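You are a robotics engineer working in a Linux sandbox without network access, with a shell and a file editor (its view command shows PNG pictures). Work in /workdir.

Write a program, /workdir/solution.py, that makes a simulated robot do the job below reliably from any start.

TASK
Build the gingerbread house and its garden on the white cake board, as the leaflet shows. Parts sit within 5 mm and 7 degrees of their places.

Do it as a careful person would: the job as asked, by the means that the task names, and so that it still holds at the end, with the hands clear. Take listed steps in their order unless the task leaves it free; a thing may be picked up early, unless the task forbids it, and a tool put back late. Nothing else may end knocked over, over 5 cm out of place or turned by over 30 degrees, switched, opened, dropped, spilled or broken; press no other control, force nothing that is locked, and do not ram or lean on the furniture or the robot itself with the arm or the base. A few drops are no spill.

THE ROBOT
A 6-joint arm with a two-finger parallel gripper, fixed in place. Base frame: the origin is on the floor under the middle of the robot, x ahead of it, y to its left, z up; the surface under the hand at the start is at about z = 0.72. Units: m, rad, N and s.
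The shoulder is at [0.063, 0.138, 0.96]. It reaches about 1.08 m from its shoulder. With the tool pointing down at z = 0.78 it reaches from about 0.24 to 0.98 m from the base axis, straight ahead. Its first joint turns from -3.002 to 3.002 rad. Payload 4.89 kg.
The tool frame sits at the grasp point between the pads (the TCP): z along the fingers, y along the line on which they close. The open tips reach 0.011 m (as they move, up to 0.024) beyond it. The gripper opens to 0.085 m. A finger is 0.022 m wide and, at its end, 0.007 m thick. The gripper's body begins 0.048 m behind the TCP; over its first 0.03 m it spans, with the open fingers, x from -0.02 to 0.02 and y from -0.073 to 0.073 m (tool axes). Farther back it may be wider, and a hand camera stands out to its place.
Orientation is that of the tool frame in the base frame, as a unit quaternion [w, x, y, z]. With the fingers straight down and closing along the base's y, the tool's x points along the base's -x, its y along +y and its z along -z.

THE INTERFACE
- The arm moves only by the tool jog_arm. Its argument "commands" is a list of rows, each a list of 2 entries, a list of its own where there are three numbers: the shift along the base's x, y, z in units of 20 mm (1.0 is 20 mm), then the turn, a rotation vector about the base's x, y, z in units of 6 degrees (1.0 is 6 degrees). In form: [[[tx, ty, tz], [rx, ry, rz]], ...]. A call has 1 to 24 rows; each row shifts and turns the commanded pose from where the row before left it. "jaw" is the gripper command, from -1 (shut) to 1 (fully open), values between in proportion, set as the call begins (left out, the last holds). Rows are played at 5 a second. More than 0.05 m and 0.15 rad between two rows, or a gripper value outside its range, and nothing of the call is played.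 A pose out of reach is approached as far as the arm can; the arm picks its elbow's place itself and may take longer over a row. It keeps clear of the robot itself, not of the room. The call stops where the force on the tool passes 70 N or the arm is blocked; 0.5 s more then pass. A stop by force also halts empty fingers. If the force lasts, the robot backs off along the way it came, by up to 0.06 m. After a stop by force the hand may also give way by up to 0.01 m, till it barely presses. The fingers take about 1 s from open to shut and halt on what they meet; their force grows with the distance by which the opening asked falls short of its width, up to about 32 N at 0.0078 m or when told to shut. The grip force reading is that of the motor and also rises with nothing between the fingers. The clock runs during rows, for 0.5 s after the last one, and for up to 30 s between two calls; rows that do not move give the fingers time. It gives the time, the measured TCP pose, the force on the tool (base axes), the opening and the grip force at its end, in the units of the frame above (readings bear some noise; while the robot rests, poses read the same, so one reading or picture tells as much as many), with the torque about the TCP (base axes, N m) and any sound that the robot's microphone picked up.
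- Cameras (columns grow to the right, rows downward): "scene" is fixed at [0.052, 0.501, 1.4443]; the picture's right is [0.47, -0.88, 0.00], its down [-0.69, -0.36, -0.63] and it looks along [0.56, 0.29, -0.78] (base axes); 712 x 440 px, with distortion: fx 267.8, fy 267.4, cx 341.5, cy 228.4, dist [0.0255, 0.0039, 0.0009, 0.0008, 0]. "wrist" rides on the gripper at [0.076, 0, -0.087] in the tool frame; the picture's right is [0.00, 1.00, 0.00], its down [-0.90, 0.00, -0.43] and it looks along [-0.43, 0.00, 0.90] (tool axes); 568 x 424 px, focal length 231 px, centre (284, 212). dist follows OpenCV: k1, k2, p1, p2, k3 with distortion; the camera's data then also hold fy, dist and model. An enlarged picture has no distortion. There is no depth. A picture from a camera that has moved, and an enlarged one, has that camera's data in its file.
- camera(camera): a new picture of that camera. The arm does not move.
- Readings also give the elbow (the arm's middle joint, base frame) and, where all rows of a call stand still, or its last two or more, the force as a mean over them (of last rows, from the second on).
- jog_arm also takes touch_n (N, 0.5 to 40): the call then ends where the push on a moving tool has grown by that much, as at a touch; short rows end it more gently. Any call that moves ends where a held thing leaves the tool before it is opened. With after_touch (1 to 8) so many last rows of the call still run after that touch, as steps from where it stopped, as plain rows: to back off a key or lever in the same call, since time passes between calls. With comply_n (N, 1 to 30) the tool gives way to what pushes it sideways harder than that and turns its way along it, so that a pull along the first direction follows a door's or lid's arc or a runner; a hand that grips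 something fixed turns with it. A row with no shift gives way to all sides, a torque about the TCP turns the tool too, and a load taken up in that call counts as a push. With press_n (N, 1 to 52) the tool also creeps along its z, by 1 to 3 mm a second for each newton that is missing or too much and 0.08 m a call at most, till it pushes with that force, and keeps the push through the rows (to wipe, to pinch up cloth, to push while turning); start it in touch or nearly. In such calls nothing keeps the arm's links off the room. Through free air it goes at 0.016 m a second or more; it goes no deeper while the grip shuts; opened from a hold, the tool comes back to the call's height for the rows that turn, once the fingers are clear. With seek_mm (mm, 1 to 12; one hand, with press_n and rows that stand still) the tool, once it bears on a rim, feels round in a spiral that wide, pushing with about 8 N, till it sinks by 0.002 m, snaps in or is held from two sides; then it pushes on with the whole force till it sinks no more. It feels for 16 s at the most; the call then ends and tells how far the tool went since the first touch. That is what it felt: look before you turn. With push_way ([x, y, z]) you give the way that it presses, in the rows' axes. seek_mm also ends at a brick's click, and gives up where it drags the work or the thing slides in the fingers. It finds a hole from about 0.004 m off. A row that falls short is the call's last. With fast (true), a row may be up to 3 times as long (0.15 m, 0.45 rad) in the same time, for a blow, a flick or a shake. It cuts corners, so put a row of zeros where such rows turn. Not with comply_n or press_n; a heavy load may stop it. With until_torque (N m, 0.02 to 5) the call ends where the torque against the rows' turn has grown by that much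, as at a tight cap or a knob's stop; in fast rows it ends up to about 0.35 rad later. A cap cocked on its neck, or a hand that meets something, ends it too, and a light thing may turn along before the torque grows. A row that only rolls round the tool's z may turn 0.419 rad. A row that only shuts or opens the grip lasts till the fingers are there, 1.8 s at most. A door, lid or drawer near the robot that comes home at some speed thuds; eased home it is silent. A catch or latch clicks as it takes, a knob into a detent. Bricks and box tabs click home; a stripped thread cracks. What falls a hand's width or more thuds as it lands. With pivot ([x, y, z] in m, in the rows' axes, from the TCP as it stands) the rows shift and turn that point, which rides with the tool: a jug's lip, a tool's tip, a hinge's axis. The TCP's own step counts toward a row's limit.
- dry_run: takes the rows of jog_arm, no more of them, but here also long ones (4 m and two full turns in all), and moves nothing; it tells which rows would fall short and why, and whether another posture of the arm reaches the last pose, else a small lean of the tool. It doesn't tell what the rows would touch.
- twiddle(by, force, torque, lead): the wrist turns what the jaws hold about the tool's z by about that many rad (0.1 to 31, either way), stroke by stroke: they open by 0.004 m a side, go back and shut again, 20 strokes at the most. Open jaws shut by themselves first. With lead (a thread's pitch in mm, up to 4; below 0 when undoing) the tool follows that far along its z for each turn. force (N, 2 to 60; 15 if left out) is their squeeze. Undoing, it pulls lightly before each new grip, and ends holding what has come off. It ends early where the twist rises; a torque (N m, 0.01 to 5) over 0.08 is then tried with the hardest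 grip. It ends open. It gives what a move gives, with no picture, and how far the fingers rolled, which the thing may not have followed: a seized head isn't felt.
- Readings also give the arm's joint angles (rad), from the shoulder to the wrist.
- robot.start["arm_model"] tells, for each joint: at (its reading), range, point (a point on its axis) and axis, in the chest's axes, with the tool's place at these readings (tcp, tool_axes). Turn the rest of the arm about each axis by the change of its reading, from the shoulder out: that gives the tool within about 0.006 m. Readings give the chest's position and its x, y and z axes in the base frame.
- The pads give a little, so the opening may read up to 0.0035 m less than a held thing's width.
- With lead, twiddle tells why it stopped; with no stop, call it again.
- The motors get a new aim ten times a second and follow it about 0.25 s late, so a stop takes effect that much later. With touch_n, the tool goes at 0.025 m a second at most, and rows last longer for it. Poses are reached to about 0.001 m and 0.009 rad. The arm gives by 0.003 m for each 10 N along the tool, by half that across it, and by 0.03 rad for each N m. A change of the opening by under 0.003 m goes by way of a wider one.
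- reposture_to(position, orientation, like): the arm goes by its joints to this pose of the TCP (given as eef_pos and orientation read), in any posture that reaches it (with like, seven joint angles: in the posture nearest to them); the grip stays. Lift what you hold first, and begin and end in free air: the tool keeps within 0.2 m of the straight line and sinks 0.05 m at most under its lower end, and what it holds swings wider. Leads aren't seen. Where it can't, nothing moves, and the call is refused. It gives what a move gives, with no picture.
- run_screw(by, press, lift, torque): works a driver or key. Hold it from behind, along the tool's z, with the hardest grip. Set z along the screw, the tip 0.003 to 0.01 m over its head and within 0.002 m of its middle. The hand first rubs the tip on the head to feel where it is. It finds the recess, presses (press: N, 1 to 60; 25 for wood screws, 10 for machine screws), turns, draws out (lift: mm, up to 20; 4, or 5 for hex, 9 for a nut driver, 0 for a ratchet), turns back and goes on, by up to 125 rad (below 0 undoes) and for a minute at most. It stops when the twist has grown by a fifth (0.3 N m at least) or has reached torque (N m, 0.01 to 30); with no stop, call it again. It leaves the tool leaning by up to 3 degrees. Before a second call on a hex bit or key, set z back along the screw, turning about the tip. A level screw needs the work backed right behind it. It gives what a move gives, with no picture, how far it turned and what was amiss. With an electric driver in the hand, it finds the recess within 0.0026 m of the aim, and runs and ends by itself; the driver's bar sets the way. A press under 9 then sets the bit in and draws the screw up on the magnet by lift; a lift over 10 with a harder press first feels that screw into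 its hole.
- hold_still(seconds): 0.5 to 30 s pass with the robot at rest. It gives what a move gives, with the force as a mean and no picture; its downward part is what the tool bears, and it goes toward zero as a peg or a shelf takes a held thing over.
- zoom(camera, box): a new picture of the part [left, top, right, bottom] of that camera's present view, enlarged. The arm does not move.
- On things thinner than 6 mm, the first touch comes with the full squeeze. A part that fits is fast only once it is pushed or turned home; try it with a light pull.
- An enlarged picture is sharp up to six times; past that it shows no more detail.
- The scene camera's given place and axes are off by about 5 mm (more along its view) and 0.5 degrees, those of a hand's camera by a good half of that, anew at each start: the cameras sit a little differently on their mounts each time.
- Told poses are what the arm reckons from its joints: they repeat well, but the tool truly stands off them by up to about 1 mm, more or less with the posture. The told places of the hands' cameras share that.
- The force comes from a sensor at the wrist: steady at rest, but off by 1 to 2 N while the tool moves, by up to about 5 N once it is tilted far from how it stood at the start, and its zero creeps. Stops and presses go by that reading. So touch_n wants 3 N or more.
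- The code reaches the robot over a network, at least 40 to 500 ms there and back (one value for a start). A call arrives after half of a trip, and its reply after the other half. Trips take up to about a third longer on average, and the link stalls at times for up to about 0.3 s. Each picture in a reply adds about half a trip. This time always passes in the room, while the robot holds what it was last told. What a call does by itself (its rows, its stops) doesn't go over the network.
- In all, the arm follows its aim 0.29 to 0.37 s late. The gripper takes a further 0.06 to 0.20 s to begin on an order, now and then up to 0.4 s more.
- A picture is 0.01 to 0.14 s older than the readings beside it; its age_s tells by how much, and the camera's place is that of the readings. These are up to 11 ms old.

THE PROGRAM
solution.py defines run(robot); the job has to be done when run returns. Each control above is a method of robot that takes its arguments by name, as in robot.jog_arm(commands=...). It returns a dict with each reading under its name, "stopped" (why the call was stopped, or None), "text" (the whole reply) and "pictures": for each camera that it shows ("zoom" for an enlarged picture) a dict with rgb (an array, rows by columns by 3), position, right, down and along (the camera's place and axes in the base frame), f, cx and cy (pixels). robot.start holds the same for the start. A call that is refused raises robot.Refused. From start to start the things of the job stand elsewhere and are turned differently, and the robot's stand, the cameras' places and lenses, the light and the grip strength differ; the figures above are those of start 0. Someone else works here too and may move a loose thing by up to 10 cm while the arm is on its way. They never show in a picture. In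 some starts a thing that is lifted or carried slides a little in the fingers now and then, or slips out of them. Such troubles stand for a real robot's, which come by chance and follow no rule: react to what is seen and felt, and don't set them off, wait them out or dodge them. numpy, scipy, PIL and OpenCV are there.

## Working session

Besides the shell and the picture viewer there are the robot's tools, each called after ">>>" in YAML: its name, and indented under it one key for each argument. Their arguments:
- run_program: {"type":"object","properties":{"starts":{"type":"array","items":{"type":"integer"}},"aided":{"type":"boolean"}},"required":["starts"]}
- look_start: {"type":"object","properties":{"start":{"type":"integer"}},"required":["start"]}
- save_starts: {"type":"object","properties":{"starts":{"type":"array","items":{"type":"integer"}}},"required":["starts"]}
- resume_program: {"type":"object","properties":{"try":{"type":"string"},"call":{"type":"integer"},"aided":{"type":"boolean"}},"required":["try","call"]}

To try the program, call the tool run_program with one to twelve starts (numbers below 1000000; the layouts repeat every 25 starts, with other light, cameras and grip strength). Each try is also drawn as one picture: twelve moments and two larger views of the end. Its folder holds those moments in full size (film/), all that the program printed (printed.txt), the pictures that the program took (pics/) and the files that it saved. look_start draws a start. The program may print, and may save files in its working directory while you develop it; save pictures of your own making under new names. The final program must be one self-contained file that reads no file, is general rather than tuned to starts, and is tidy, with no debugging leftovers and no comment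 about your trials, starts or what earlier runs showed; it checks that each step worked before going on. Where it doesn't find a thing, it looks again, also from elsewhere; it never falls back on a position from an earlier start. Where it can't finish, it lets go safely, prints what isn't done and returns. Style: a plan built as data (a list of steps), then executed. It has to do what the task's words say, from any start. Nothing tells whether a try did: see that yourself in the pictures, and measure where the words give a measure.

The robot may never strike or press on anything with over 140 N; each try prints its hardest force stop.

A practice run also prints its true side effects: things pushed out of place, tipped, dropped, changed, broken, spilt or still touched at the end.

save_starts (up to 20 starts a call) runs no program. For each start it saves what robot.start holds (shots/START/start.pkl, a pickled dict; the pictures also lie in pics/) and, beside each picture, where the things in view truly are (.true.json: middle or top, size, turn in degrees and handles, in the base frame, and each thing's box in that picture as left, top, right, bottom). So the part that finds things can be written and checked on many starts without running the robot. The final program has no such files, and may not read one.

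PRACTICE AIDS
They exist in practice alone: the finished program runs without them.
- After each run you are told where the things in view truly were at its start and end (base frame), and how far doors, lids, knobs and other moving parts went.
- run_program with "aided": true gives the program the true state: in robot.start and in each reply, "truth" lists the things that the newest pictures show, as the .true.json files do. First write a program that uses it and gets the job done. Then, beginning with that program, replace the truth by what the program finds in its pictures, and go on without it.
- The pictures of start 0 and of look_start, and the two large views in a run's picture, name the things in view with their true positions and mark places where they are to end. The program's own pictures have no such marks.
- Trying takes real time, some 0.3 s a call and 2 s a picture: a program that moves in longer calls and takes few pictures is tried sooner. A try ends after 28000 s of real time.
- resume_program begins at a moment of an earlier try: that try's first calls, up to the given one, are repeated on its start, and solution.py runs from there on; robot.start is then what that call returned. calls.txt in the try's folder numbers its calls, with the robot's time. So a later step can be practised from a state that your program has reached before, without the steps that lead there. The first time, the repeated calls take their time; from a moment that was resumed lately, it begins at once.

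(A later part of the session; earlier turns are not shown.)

View /workdir/pics/m744.png

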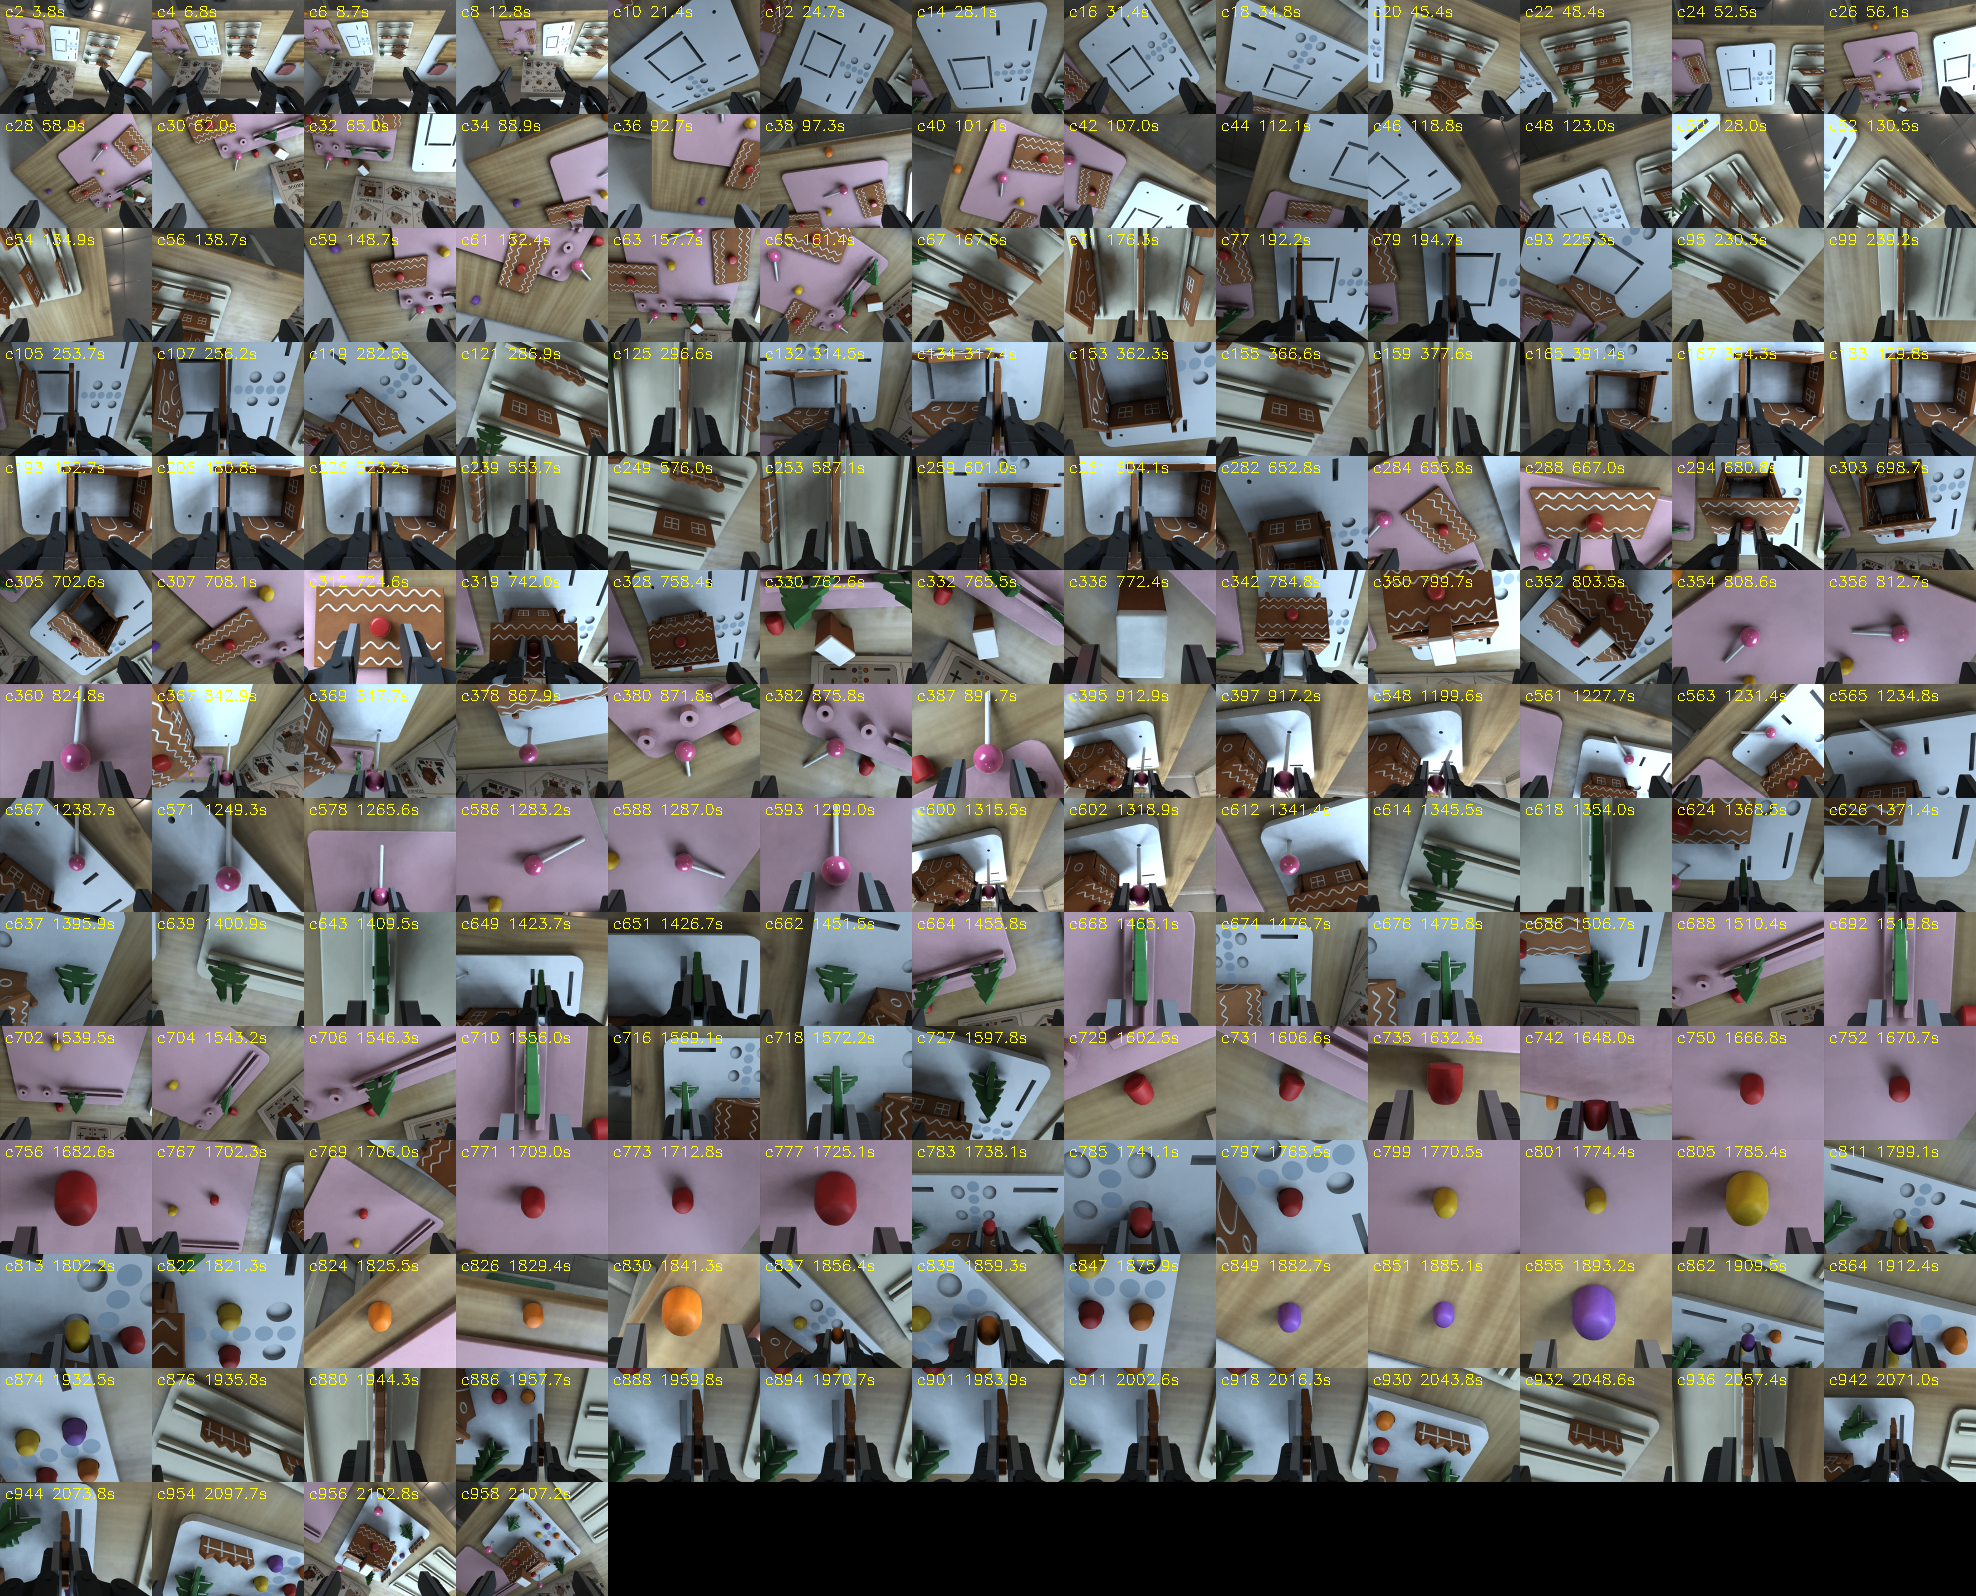

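View /workdir/pics/m735.png

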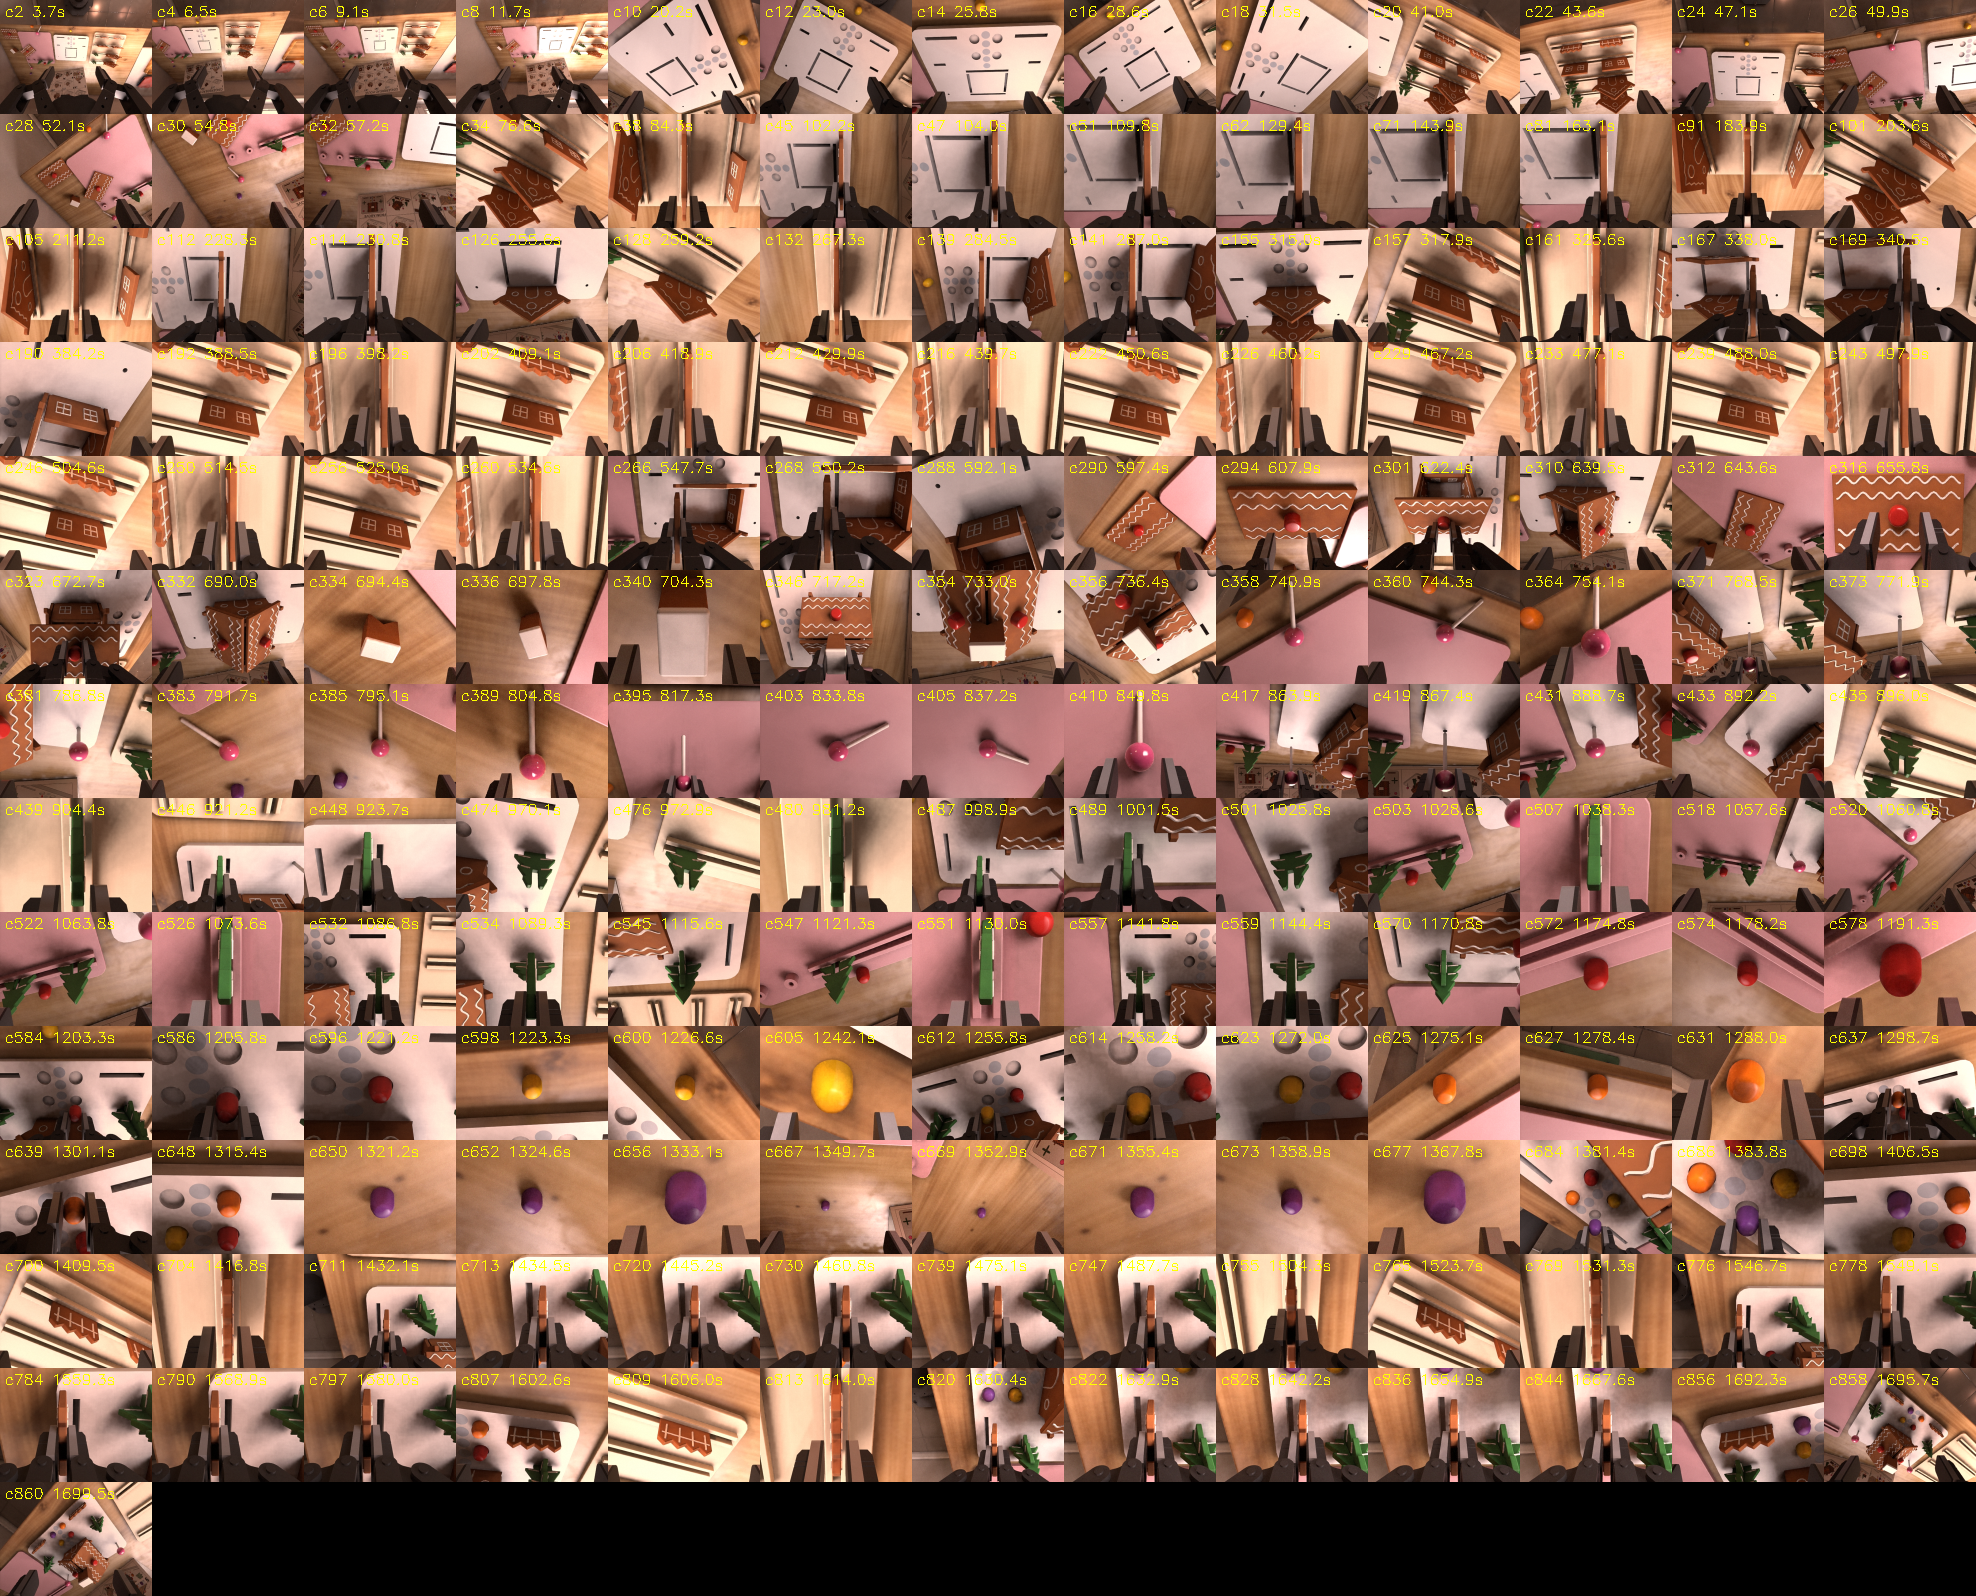

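View /workdir/pics/m728.png

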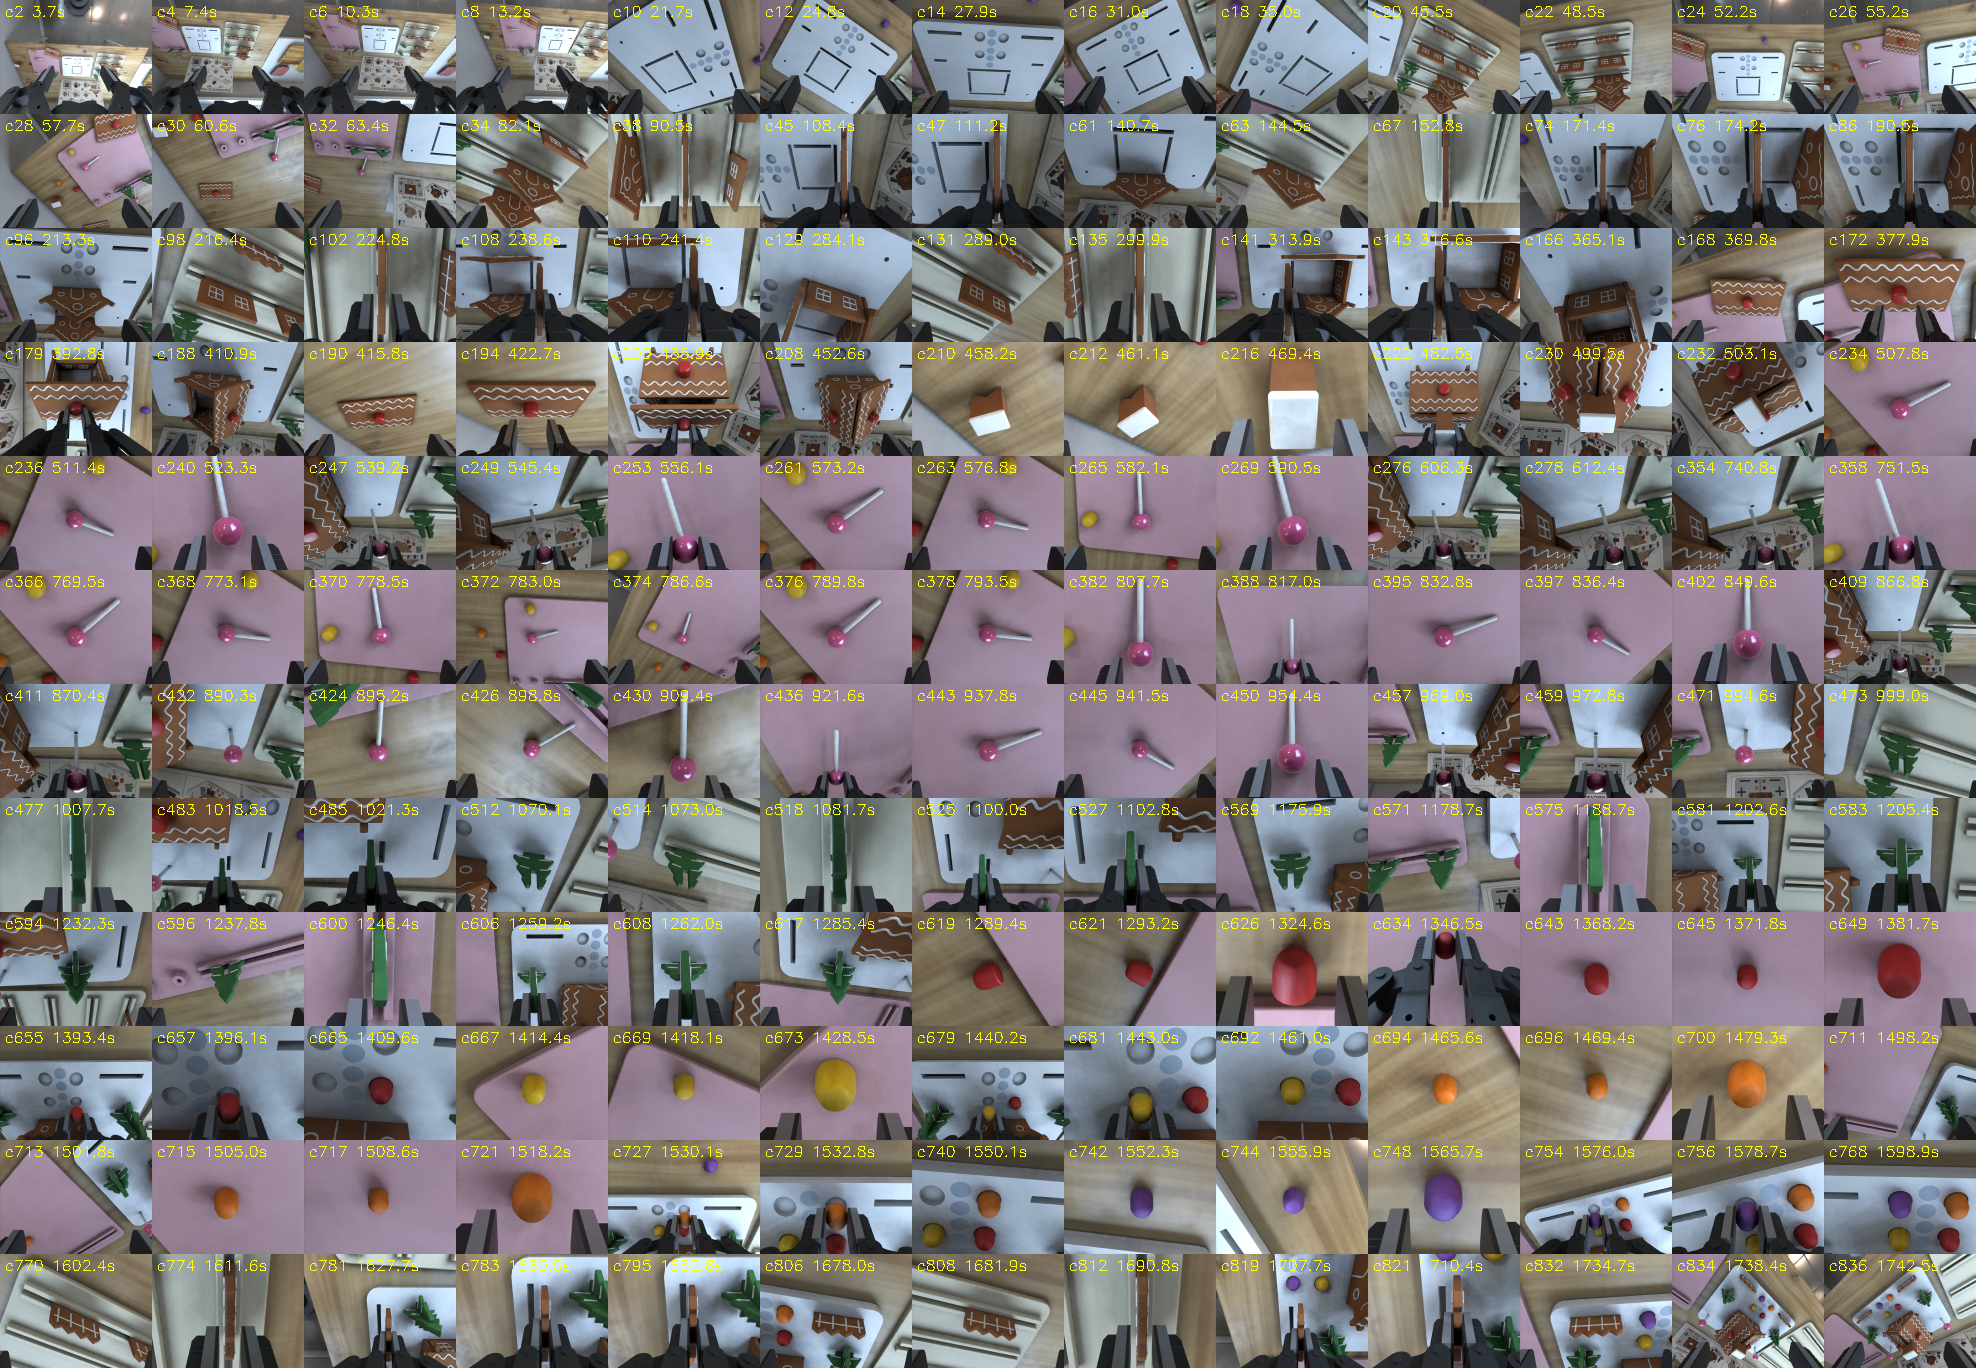

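View /workdir/pics/m727.png

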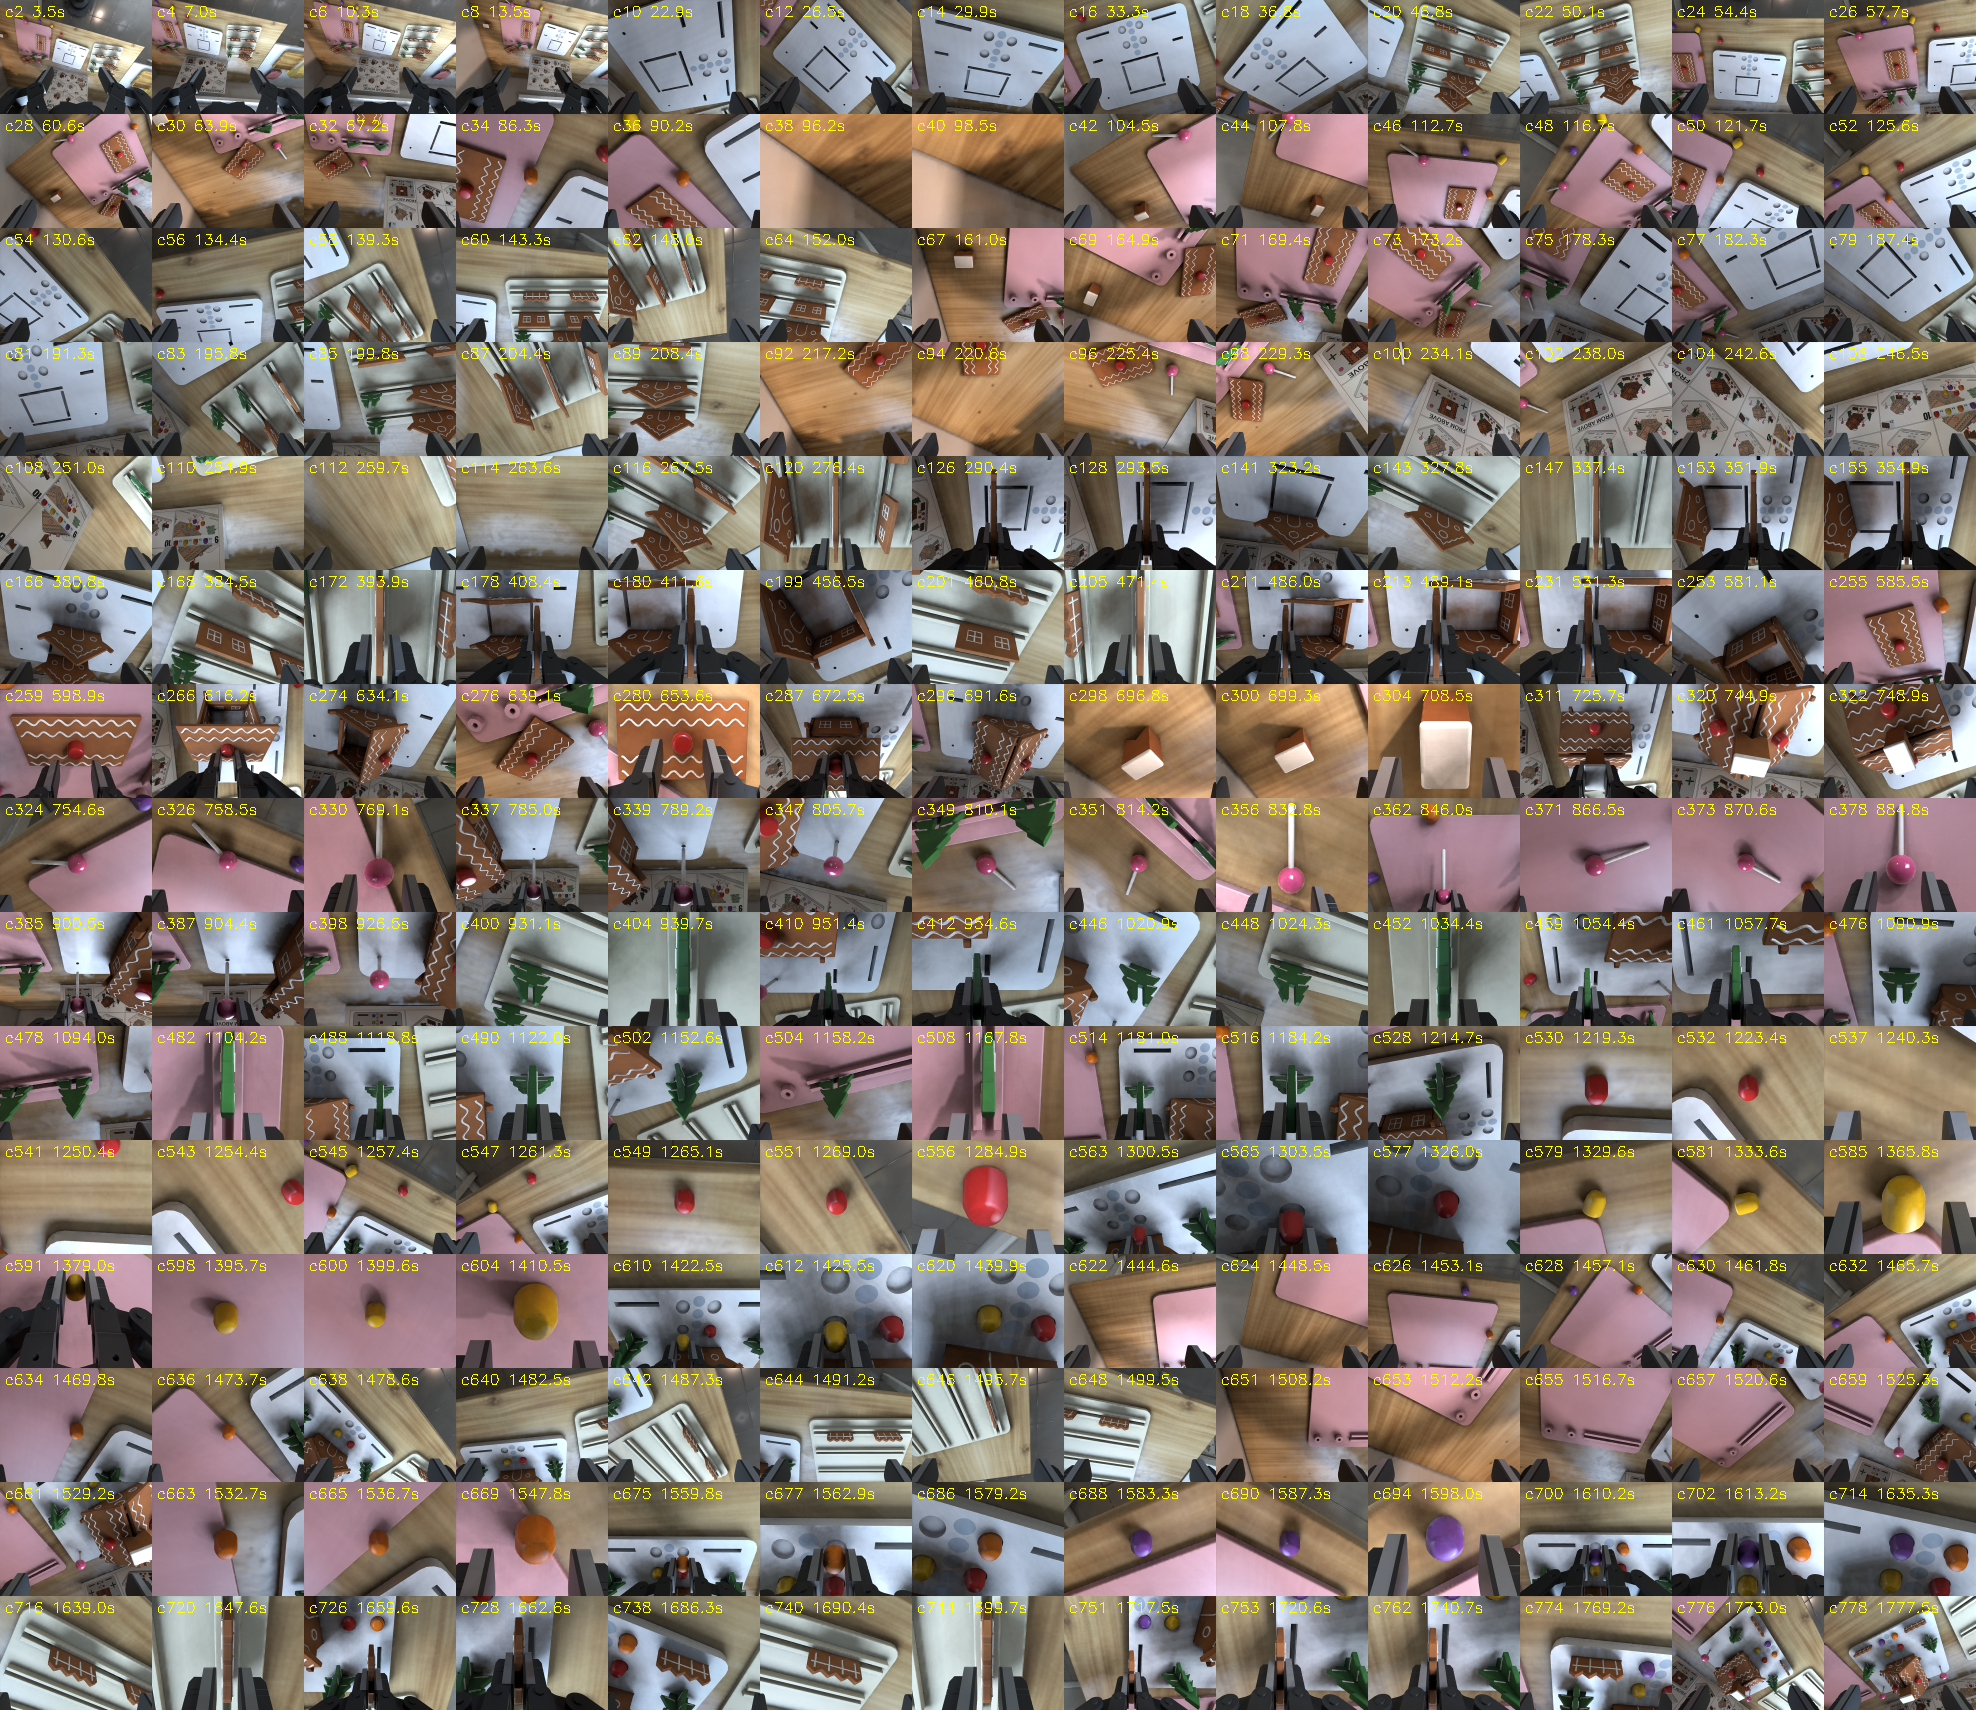

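```bash
cd /workdir && cat src/i_hand.py
```

```text
# ---------------------------------------------------------------- taking and setting down

ALONG, ACROSS, BOTH = np.array([1, 0]), np.array([0, 1]), np.array([1, 1])      # level ways, as the pads lie
IN_PLANE = np.array([1, 0, 1, 0, 1, 0])     # the shifts and the turn that keep to the plane of the pads
FEELERS = np.array([(1, 0), (-1, 0), (0, 1), (0, -1), (2, 0), (-2, 0), (1, 1), (-1, -1), (1, -1), (-1, 1),
                    (0, 2), (0, -2)])


@dataclass
class Load:
    """What the hand holds."""
    shape: Shape
    pinch: Pinch
    pose: np.ndarray        # in the tool's frame
    source: np.ndarray      # where it was taken from
    grasp: np.ndarray       # the tool's pose there

    @property
    def points(self):
        return carry(self.pose, self.shape.sketch)

    @property
    def room(self):
        return with_sag(self.points)

    @property
    def stood(self):
        """Whether it is a biscuit that was taken as it stood on its edge."""
        return Thing(self.shape, self.source).standing


def free_ways(shape, height):
    """The ways in which a part that has landed so high may be off; a tree tip has two ledges that tell."""
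    if shape is TIP and 0.015 < height < 0.04:
        return ALONG if height > 26.5 * MM else ACROSS
    return BOTH


class Handler(Surveyor):
    """Takes parts and sets them down."""

    def __init__(self, robot):
        super().__init__(robot)
        self.load = None

    @property
    def held(self):
        return Thing(self.load.shape, self.arm.pose @ self.load.pose)

    @property
    def ways(self):
        """The level directions along the pads, towards the camera, and across them."""
        across = unit(self.arm.aim[:3, 1] * (1, 1, 0))
        return np.array([np.cross(UP, across), across])

    def tool_for(self, pose):
        return pose @ inverse(self.load.pose)

    def holds(self, pinch):
        return self.arm.squeeze > 1.2 and self.arm.opening > pinch.width - 3.5 * MM

    def take(self, thing, transfer):
        arm, scene, pinch = self.arm, self.scene, transfer.pinch
        back = shift(0, 0, -stand_off(thing.shape, transfer))
        arm.ready(pinch.open)
        self.travel(thing.pose @ transfer.hold @ back)
        view = arm.picture(np.vstack([thing.corners, disc(thing.middle, 0.025)]))
        turns = (2, 0.2, 2) if thing.standing else (1, 1, 2)
        found = refit(scene, thing, [view], slack_of((1.5, 2, 0.4), turns), (4, 3, 1.5, 0.6))
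        if found.merit < 0.25 and found.share < 0.5:
            raise Trouble("its part was not under the hand")
        thing.pose = nearest_spin(thing.shape, found.pose, thing.pose)
        grasp = thing.pose @ transfer.hold
        arm.follow([grasp @ back])
        if arm.go(grasp, 4 * MM, touch_n=5):
            if np.linalg.norm(step_between(arm.pose, grasp)[:3]) > 2.5 * MM:
                arm.go(grasp @ back, 0.01)
                raise Trouble("the fingers met something")
            arm.follow([moved(arm.aim, 0.7 * MM * UP)])
        arm.grip(pinch.shut)
        if arm.crash or not self.holds(pinch) or arm.opening > pinch.width + 3 * MM:
            thing.state = "broken" if arm.crash else "loose"
            arm.grip(pinch.open)
            arm.go(grasp @ back, 0.01)
            raise Trouble("the fingers did not get hold of its part")
        hold = nudged(transfer.hold, offset(grasp, arm.pose) * IN_PLANE)      # the pads centre the part
        scene.parts.remove(thing)
        self.load = Load(thing.shape, pinch, inverse(hold), thing.pose, arm.pose)
        lift = Obstacles(scene).lift_to_clear(thing.shape, thing.pose)
        if arm.go(moved(arm.aim, (lift + HOVER) * UP), 5 * MM):
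            raise Trouble(arm.stopped)

    def sight_load(self, goal, radius, doubt):
        """A picture of the load and of so much round its goal; mends the load's pose in the hand."""
        arm, load = self.arm, self.load
        if not self.holds(load.pinch):
            raise Trouble("its part slipped out of the fingers")
        view = arm.picture(np.vstack([self.held.corners, disc(goal[:3, 3], radius)]), 1.12)
        found = fit_held(self.scene, self.held, load.pinch, view, doubt)
        if found.good(0.35, 8):
            load.pose = inverse(arm.pose) @ found.pose
        return view

    def hidden(self, view, but=None):
        """The scene's mask, with the load."""
        mask = self.scene.hidden(view, but)
        if self.load:
            outline = view.silhouette(self.load.shape.solids, view.tool @ self.load.pose)
            mask |= cv2.dilate(outline, np.ones((7, 7), np.uint8))
        return {view: mask}

    def vantage(self, pose):
        """A shift from a pose of the load that bares what is under it to the camera, if there is room for one."""
        tool, obstacles = self.tool_for(pose), Obstacles(self.scene)
        cloud = carry(self.load.pose, self.load.shape.cloud)
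        along, across = unit(tool[:3, :2].T * (1, 1, 0))

        def room(by):
            spot = moved(tool, by)
            way = line(moved(tool, by / 2), spot, 3 * MM) + line(spot, moved(spot, HOVER * UP), 3 * MM)
            return min(9 * MM, *(obstacles.room(step, self.arm.opening, cloud) for step in way))

        best = max((toward * along + aside * across for toward in (0.012, 0) for aside in (0.013, -0.013)), key=room)
        return best * (room(best) > 3.5 * MM)

    def lower(self, pose, stride=1.2 * MM, touch_n=3):
        """Moves the load gently to a pose and rests there; returns whether it touched something on the way."""
        tool = self.tool_for(pose)
        stopped = self.arm.follow(line(self.arm.aim, tool, stride, 0.02) + [tool] * 2, touch_n=touch_n)
        if not self.holds(self.load.pinch):
            raise Trouble("its part slipped out of the fingers")
        return bool(stopped)

    def steer(self, pose, ways, point=(0, 0, 0)):
        """Brings the load to a pose, and a point of it exactly so in those ways; returns False at a touch.

        The joints stick on small moves, so each correction comes with a run-up.
        """
        if self.lower(pose, 4 * MM, 4):
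            return False
        arm, axes = self.arm, np.vstack([self.ways * ways[:, None], UP])
        for _ in range(4):
            miss = axes @ (carry(pose, point) - carry(self.held.pose, point))
            if (abs(miss) < np.array([0.3, 0.3, 0.7]) * MM).all():
                break
            mended = moved(arm.aim, 0.8 * miss @ axes)
            arm.follow([moved(mended, 3 * MM * axes.sum(0))] + [mended] * 3)
            arm.aim = self.tool_for(pose)
        return True

    def height_over(self, goal):
        return self.held.pose[2, 3] - goal[2, 3]

    def tuck_in(self, goal, lift):
        """Leads a long biscuit into its slot: one corner first, slid to the slot's end, and then the other."""
        arm, half, obstacles = self.arm, self.load.shape.half_base, Obstacles(self.scene)

        def corner(end, along, height, tilt):
            raised = goal @ shift(end * along * MM, 0, (SLOT_DEEP + height) * MM)
            return pivoted(raised, (end * half, 0, 0), turn(0, end * tilt * DEG, 0))

        tilt, depth = (5, 2.8) if self.load.shape is FENCE else (3, 2)
        end = max((1, -1), key=lambda end: obstacles.room(self.tool_for(corner(end, 1.2, -depth, tilt)), arm.opening))
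        if lift > 2 * SLOT_DEEP * MM:       # a wall's shoulders are first led between the gables in the same way
            top = lift / MM - SLOT_DEEP
            stages = [(-4, top - 3, 7), (-0.2, top - 3, 7), (1.5, top - 5, 0), (0, top - 12, 0), (0, 4, 0)]
            if (not self.steer(corner(end, -4, top + 3, 7), BOTH, (end * half, 0, 0))
                    or any(self.lower(corner(end, *stage), 1.7 * MM) for stage in stages)):
                return False
        if not self.steer(corner(end, -1.2, 2, tilt), BOTH, (end * half, 0, 0)):
            return False
        arm.follow([arm.aim] * 4)
        free = arm.force[2]
        if self.lower(corner(end, -1.2, -depth, tilt), 0.8 * MM) or arm.force[2] > free + 1.8:
            return False
        way = [arm.aim] + [self.tool_for(corner(end, *stage))
                           for stage in ((0.9, -depth, tilt), (0.9, -depth, 0), (0.9, -4, 0), (0, -4, 0))]
        arm.follow([pose for a, b in zip(way, way[1:]) for pose in line(a, b, MM, 0.012)] + way[-1:] * 2)
        return arm.force[2] < free + 4 and self.lower(moved(goal, -3 * MM * UP)) and self.height_over(goal) < 3 * MM

    def feel_in(self, goal, lift, socket):
        """Lowers the load to its goal; where it lands on a rim, it is raised, set a little aside and tried again."""
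        shape = self.load.shape
        spots, ways, hover, ledge = [np.zeros(3)], BOTH, lift + MM, np.inf
        while spots:
            spot = spots.pop(0)
            if not self.steer(moved(goal, spot + hover * UP), ways * bool(socket)):
                return False
            touched = (self.lower(moved(goal, spot + (hover - 5.5 * MM) * UP), 0.6 * MM)
                       or self.lower(moved(goal, spot - 5 * MM * UP)))
            height = self.height_over(goal)
            if height < np.clip(socket / 2, 3 * MM, 10 * MM):
                return touched or not socket
            if height < ledge - 3 * MM and socket:
                ways, stride = free_ways(shape, height), (0.75 if shape.flat else 1.3) * MM
                spots = [spot + stride * feeler @ self.ways for feeler in FEELERS if (feeler * ways == feeler).all()]
                if height < socket - 3 * MM:        # half in: it is tilted, and each touch tilts it more
                    del spots[4:]
                if shape is LOLLIPOP and abs(height - socket) < 5 * MM:
                    self.slide_along_sight(height - socket)
                    spots.insert(0, spot)
                ledge = self.height_over(goal)
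            hover = ledge + 2.5 * MM
            self.arm.go(moved(self.arm.aim, 2.5 * MM * UP))
        return False

    def slide_along_sight(self, lower):
        """The load's foot was felt to be so much lower than thought: it is farther along the camera's line of sight."""
        pose = self.held.pose
        sight = pose[:3, 3] - carry(self.arm.pose, CAMERA[:3, 3])
        self.load.pose = inverse(self.arm.pose) @ moved(pose, sight * lower / -sight[2])

    def release(self):
        """Opens the fingers and draws them back; returns the thing that was held."""
        arm, load, thing = self.arm, self.load, self.held
        self.scene.parts.append(thing)
        self.load = None
        arm.grip(load.pinch.open)
        back = stand_off(load.shape, Transfer(load.pinch, inverse(load.pose), thing.pose, 0))
        arm.go(arm.aim @ shift(0, 0, -back), 8 * MM)
        return thing

    def place_of_return(self):
        """Where the load comes to with the hand as it stood at the grasp; a biscuit that has turned is set straight."""
        load = self.load
        pose = load.grasp @ load.pose
        straight = nudged(pose, offset(pose, load.source) * IN_PLANE)
        if load.stood and Obstacles(self.scene).room(self.tool_for(straight), load.pinch.open) > 0.5 * MM:
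            return straight
        lowest = [carry(each, load.shape.corners)[:, 2].min() for each in (load.source, pose)]
        return pose if load.shape is LOLLIPOP else moved(pose, (lowest[0] - lowest[1]) * UP)

    def put_back(self):
        """Sets the load down where it was taken."""
        load, place = self.load, self.place_of_return()
        lift = Obstacles(self.scene).lift_to_clear(load.shape, place)
        self.travel(self.tool_for(moved(place, (lift + HOVER) * UP)), load.room)
        self.sight_load(load.source, 0.03, "bumped")
        if not self.feel_in(self.place_of_return(), lift + 3 * MM, RAIL_HIGH * load.stood):
            self.lower(moved(self.held.pose, -0.03 * UP))
        self.release().pose = load.source

    def recover(self):
        """After trouble: gets the hand empty and free."""
        arm = self.arm
        if self.load and not arm.follow([arm.aim]) and self.holds(self.load.pinch):
            with suppress(Trouble):
                self.put_back()
        if self.load and self.holds(self.load.pinch):
            with suppress(Trouble):
                self.lower(moved(self.held.pose, -0.3 * UP), 3 * MM)
        if self.load:
            self.lose(self.release())
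```

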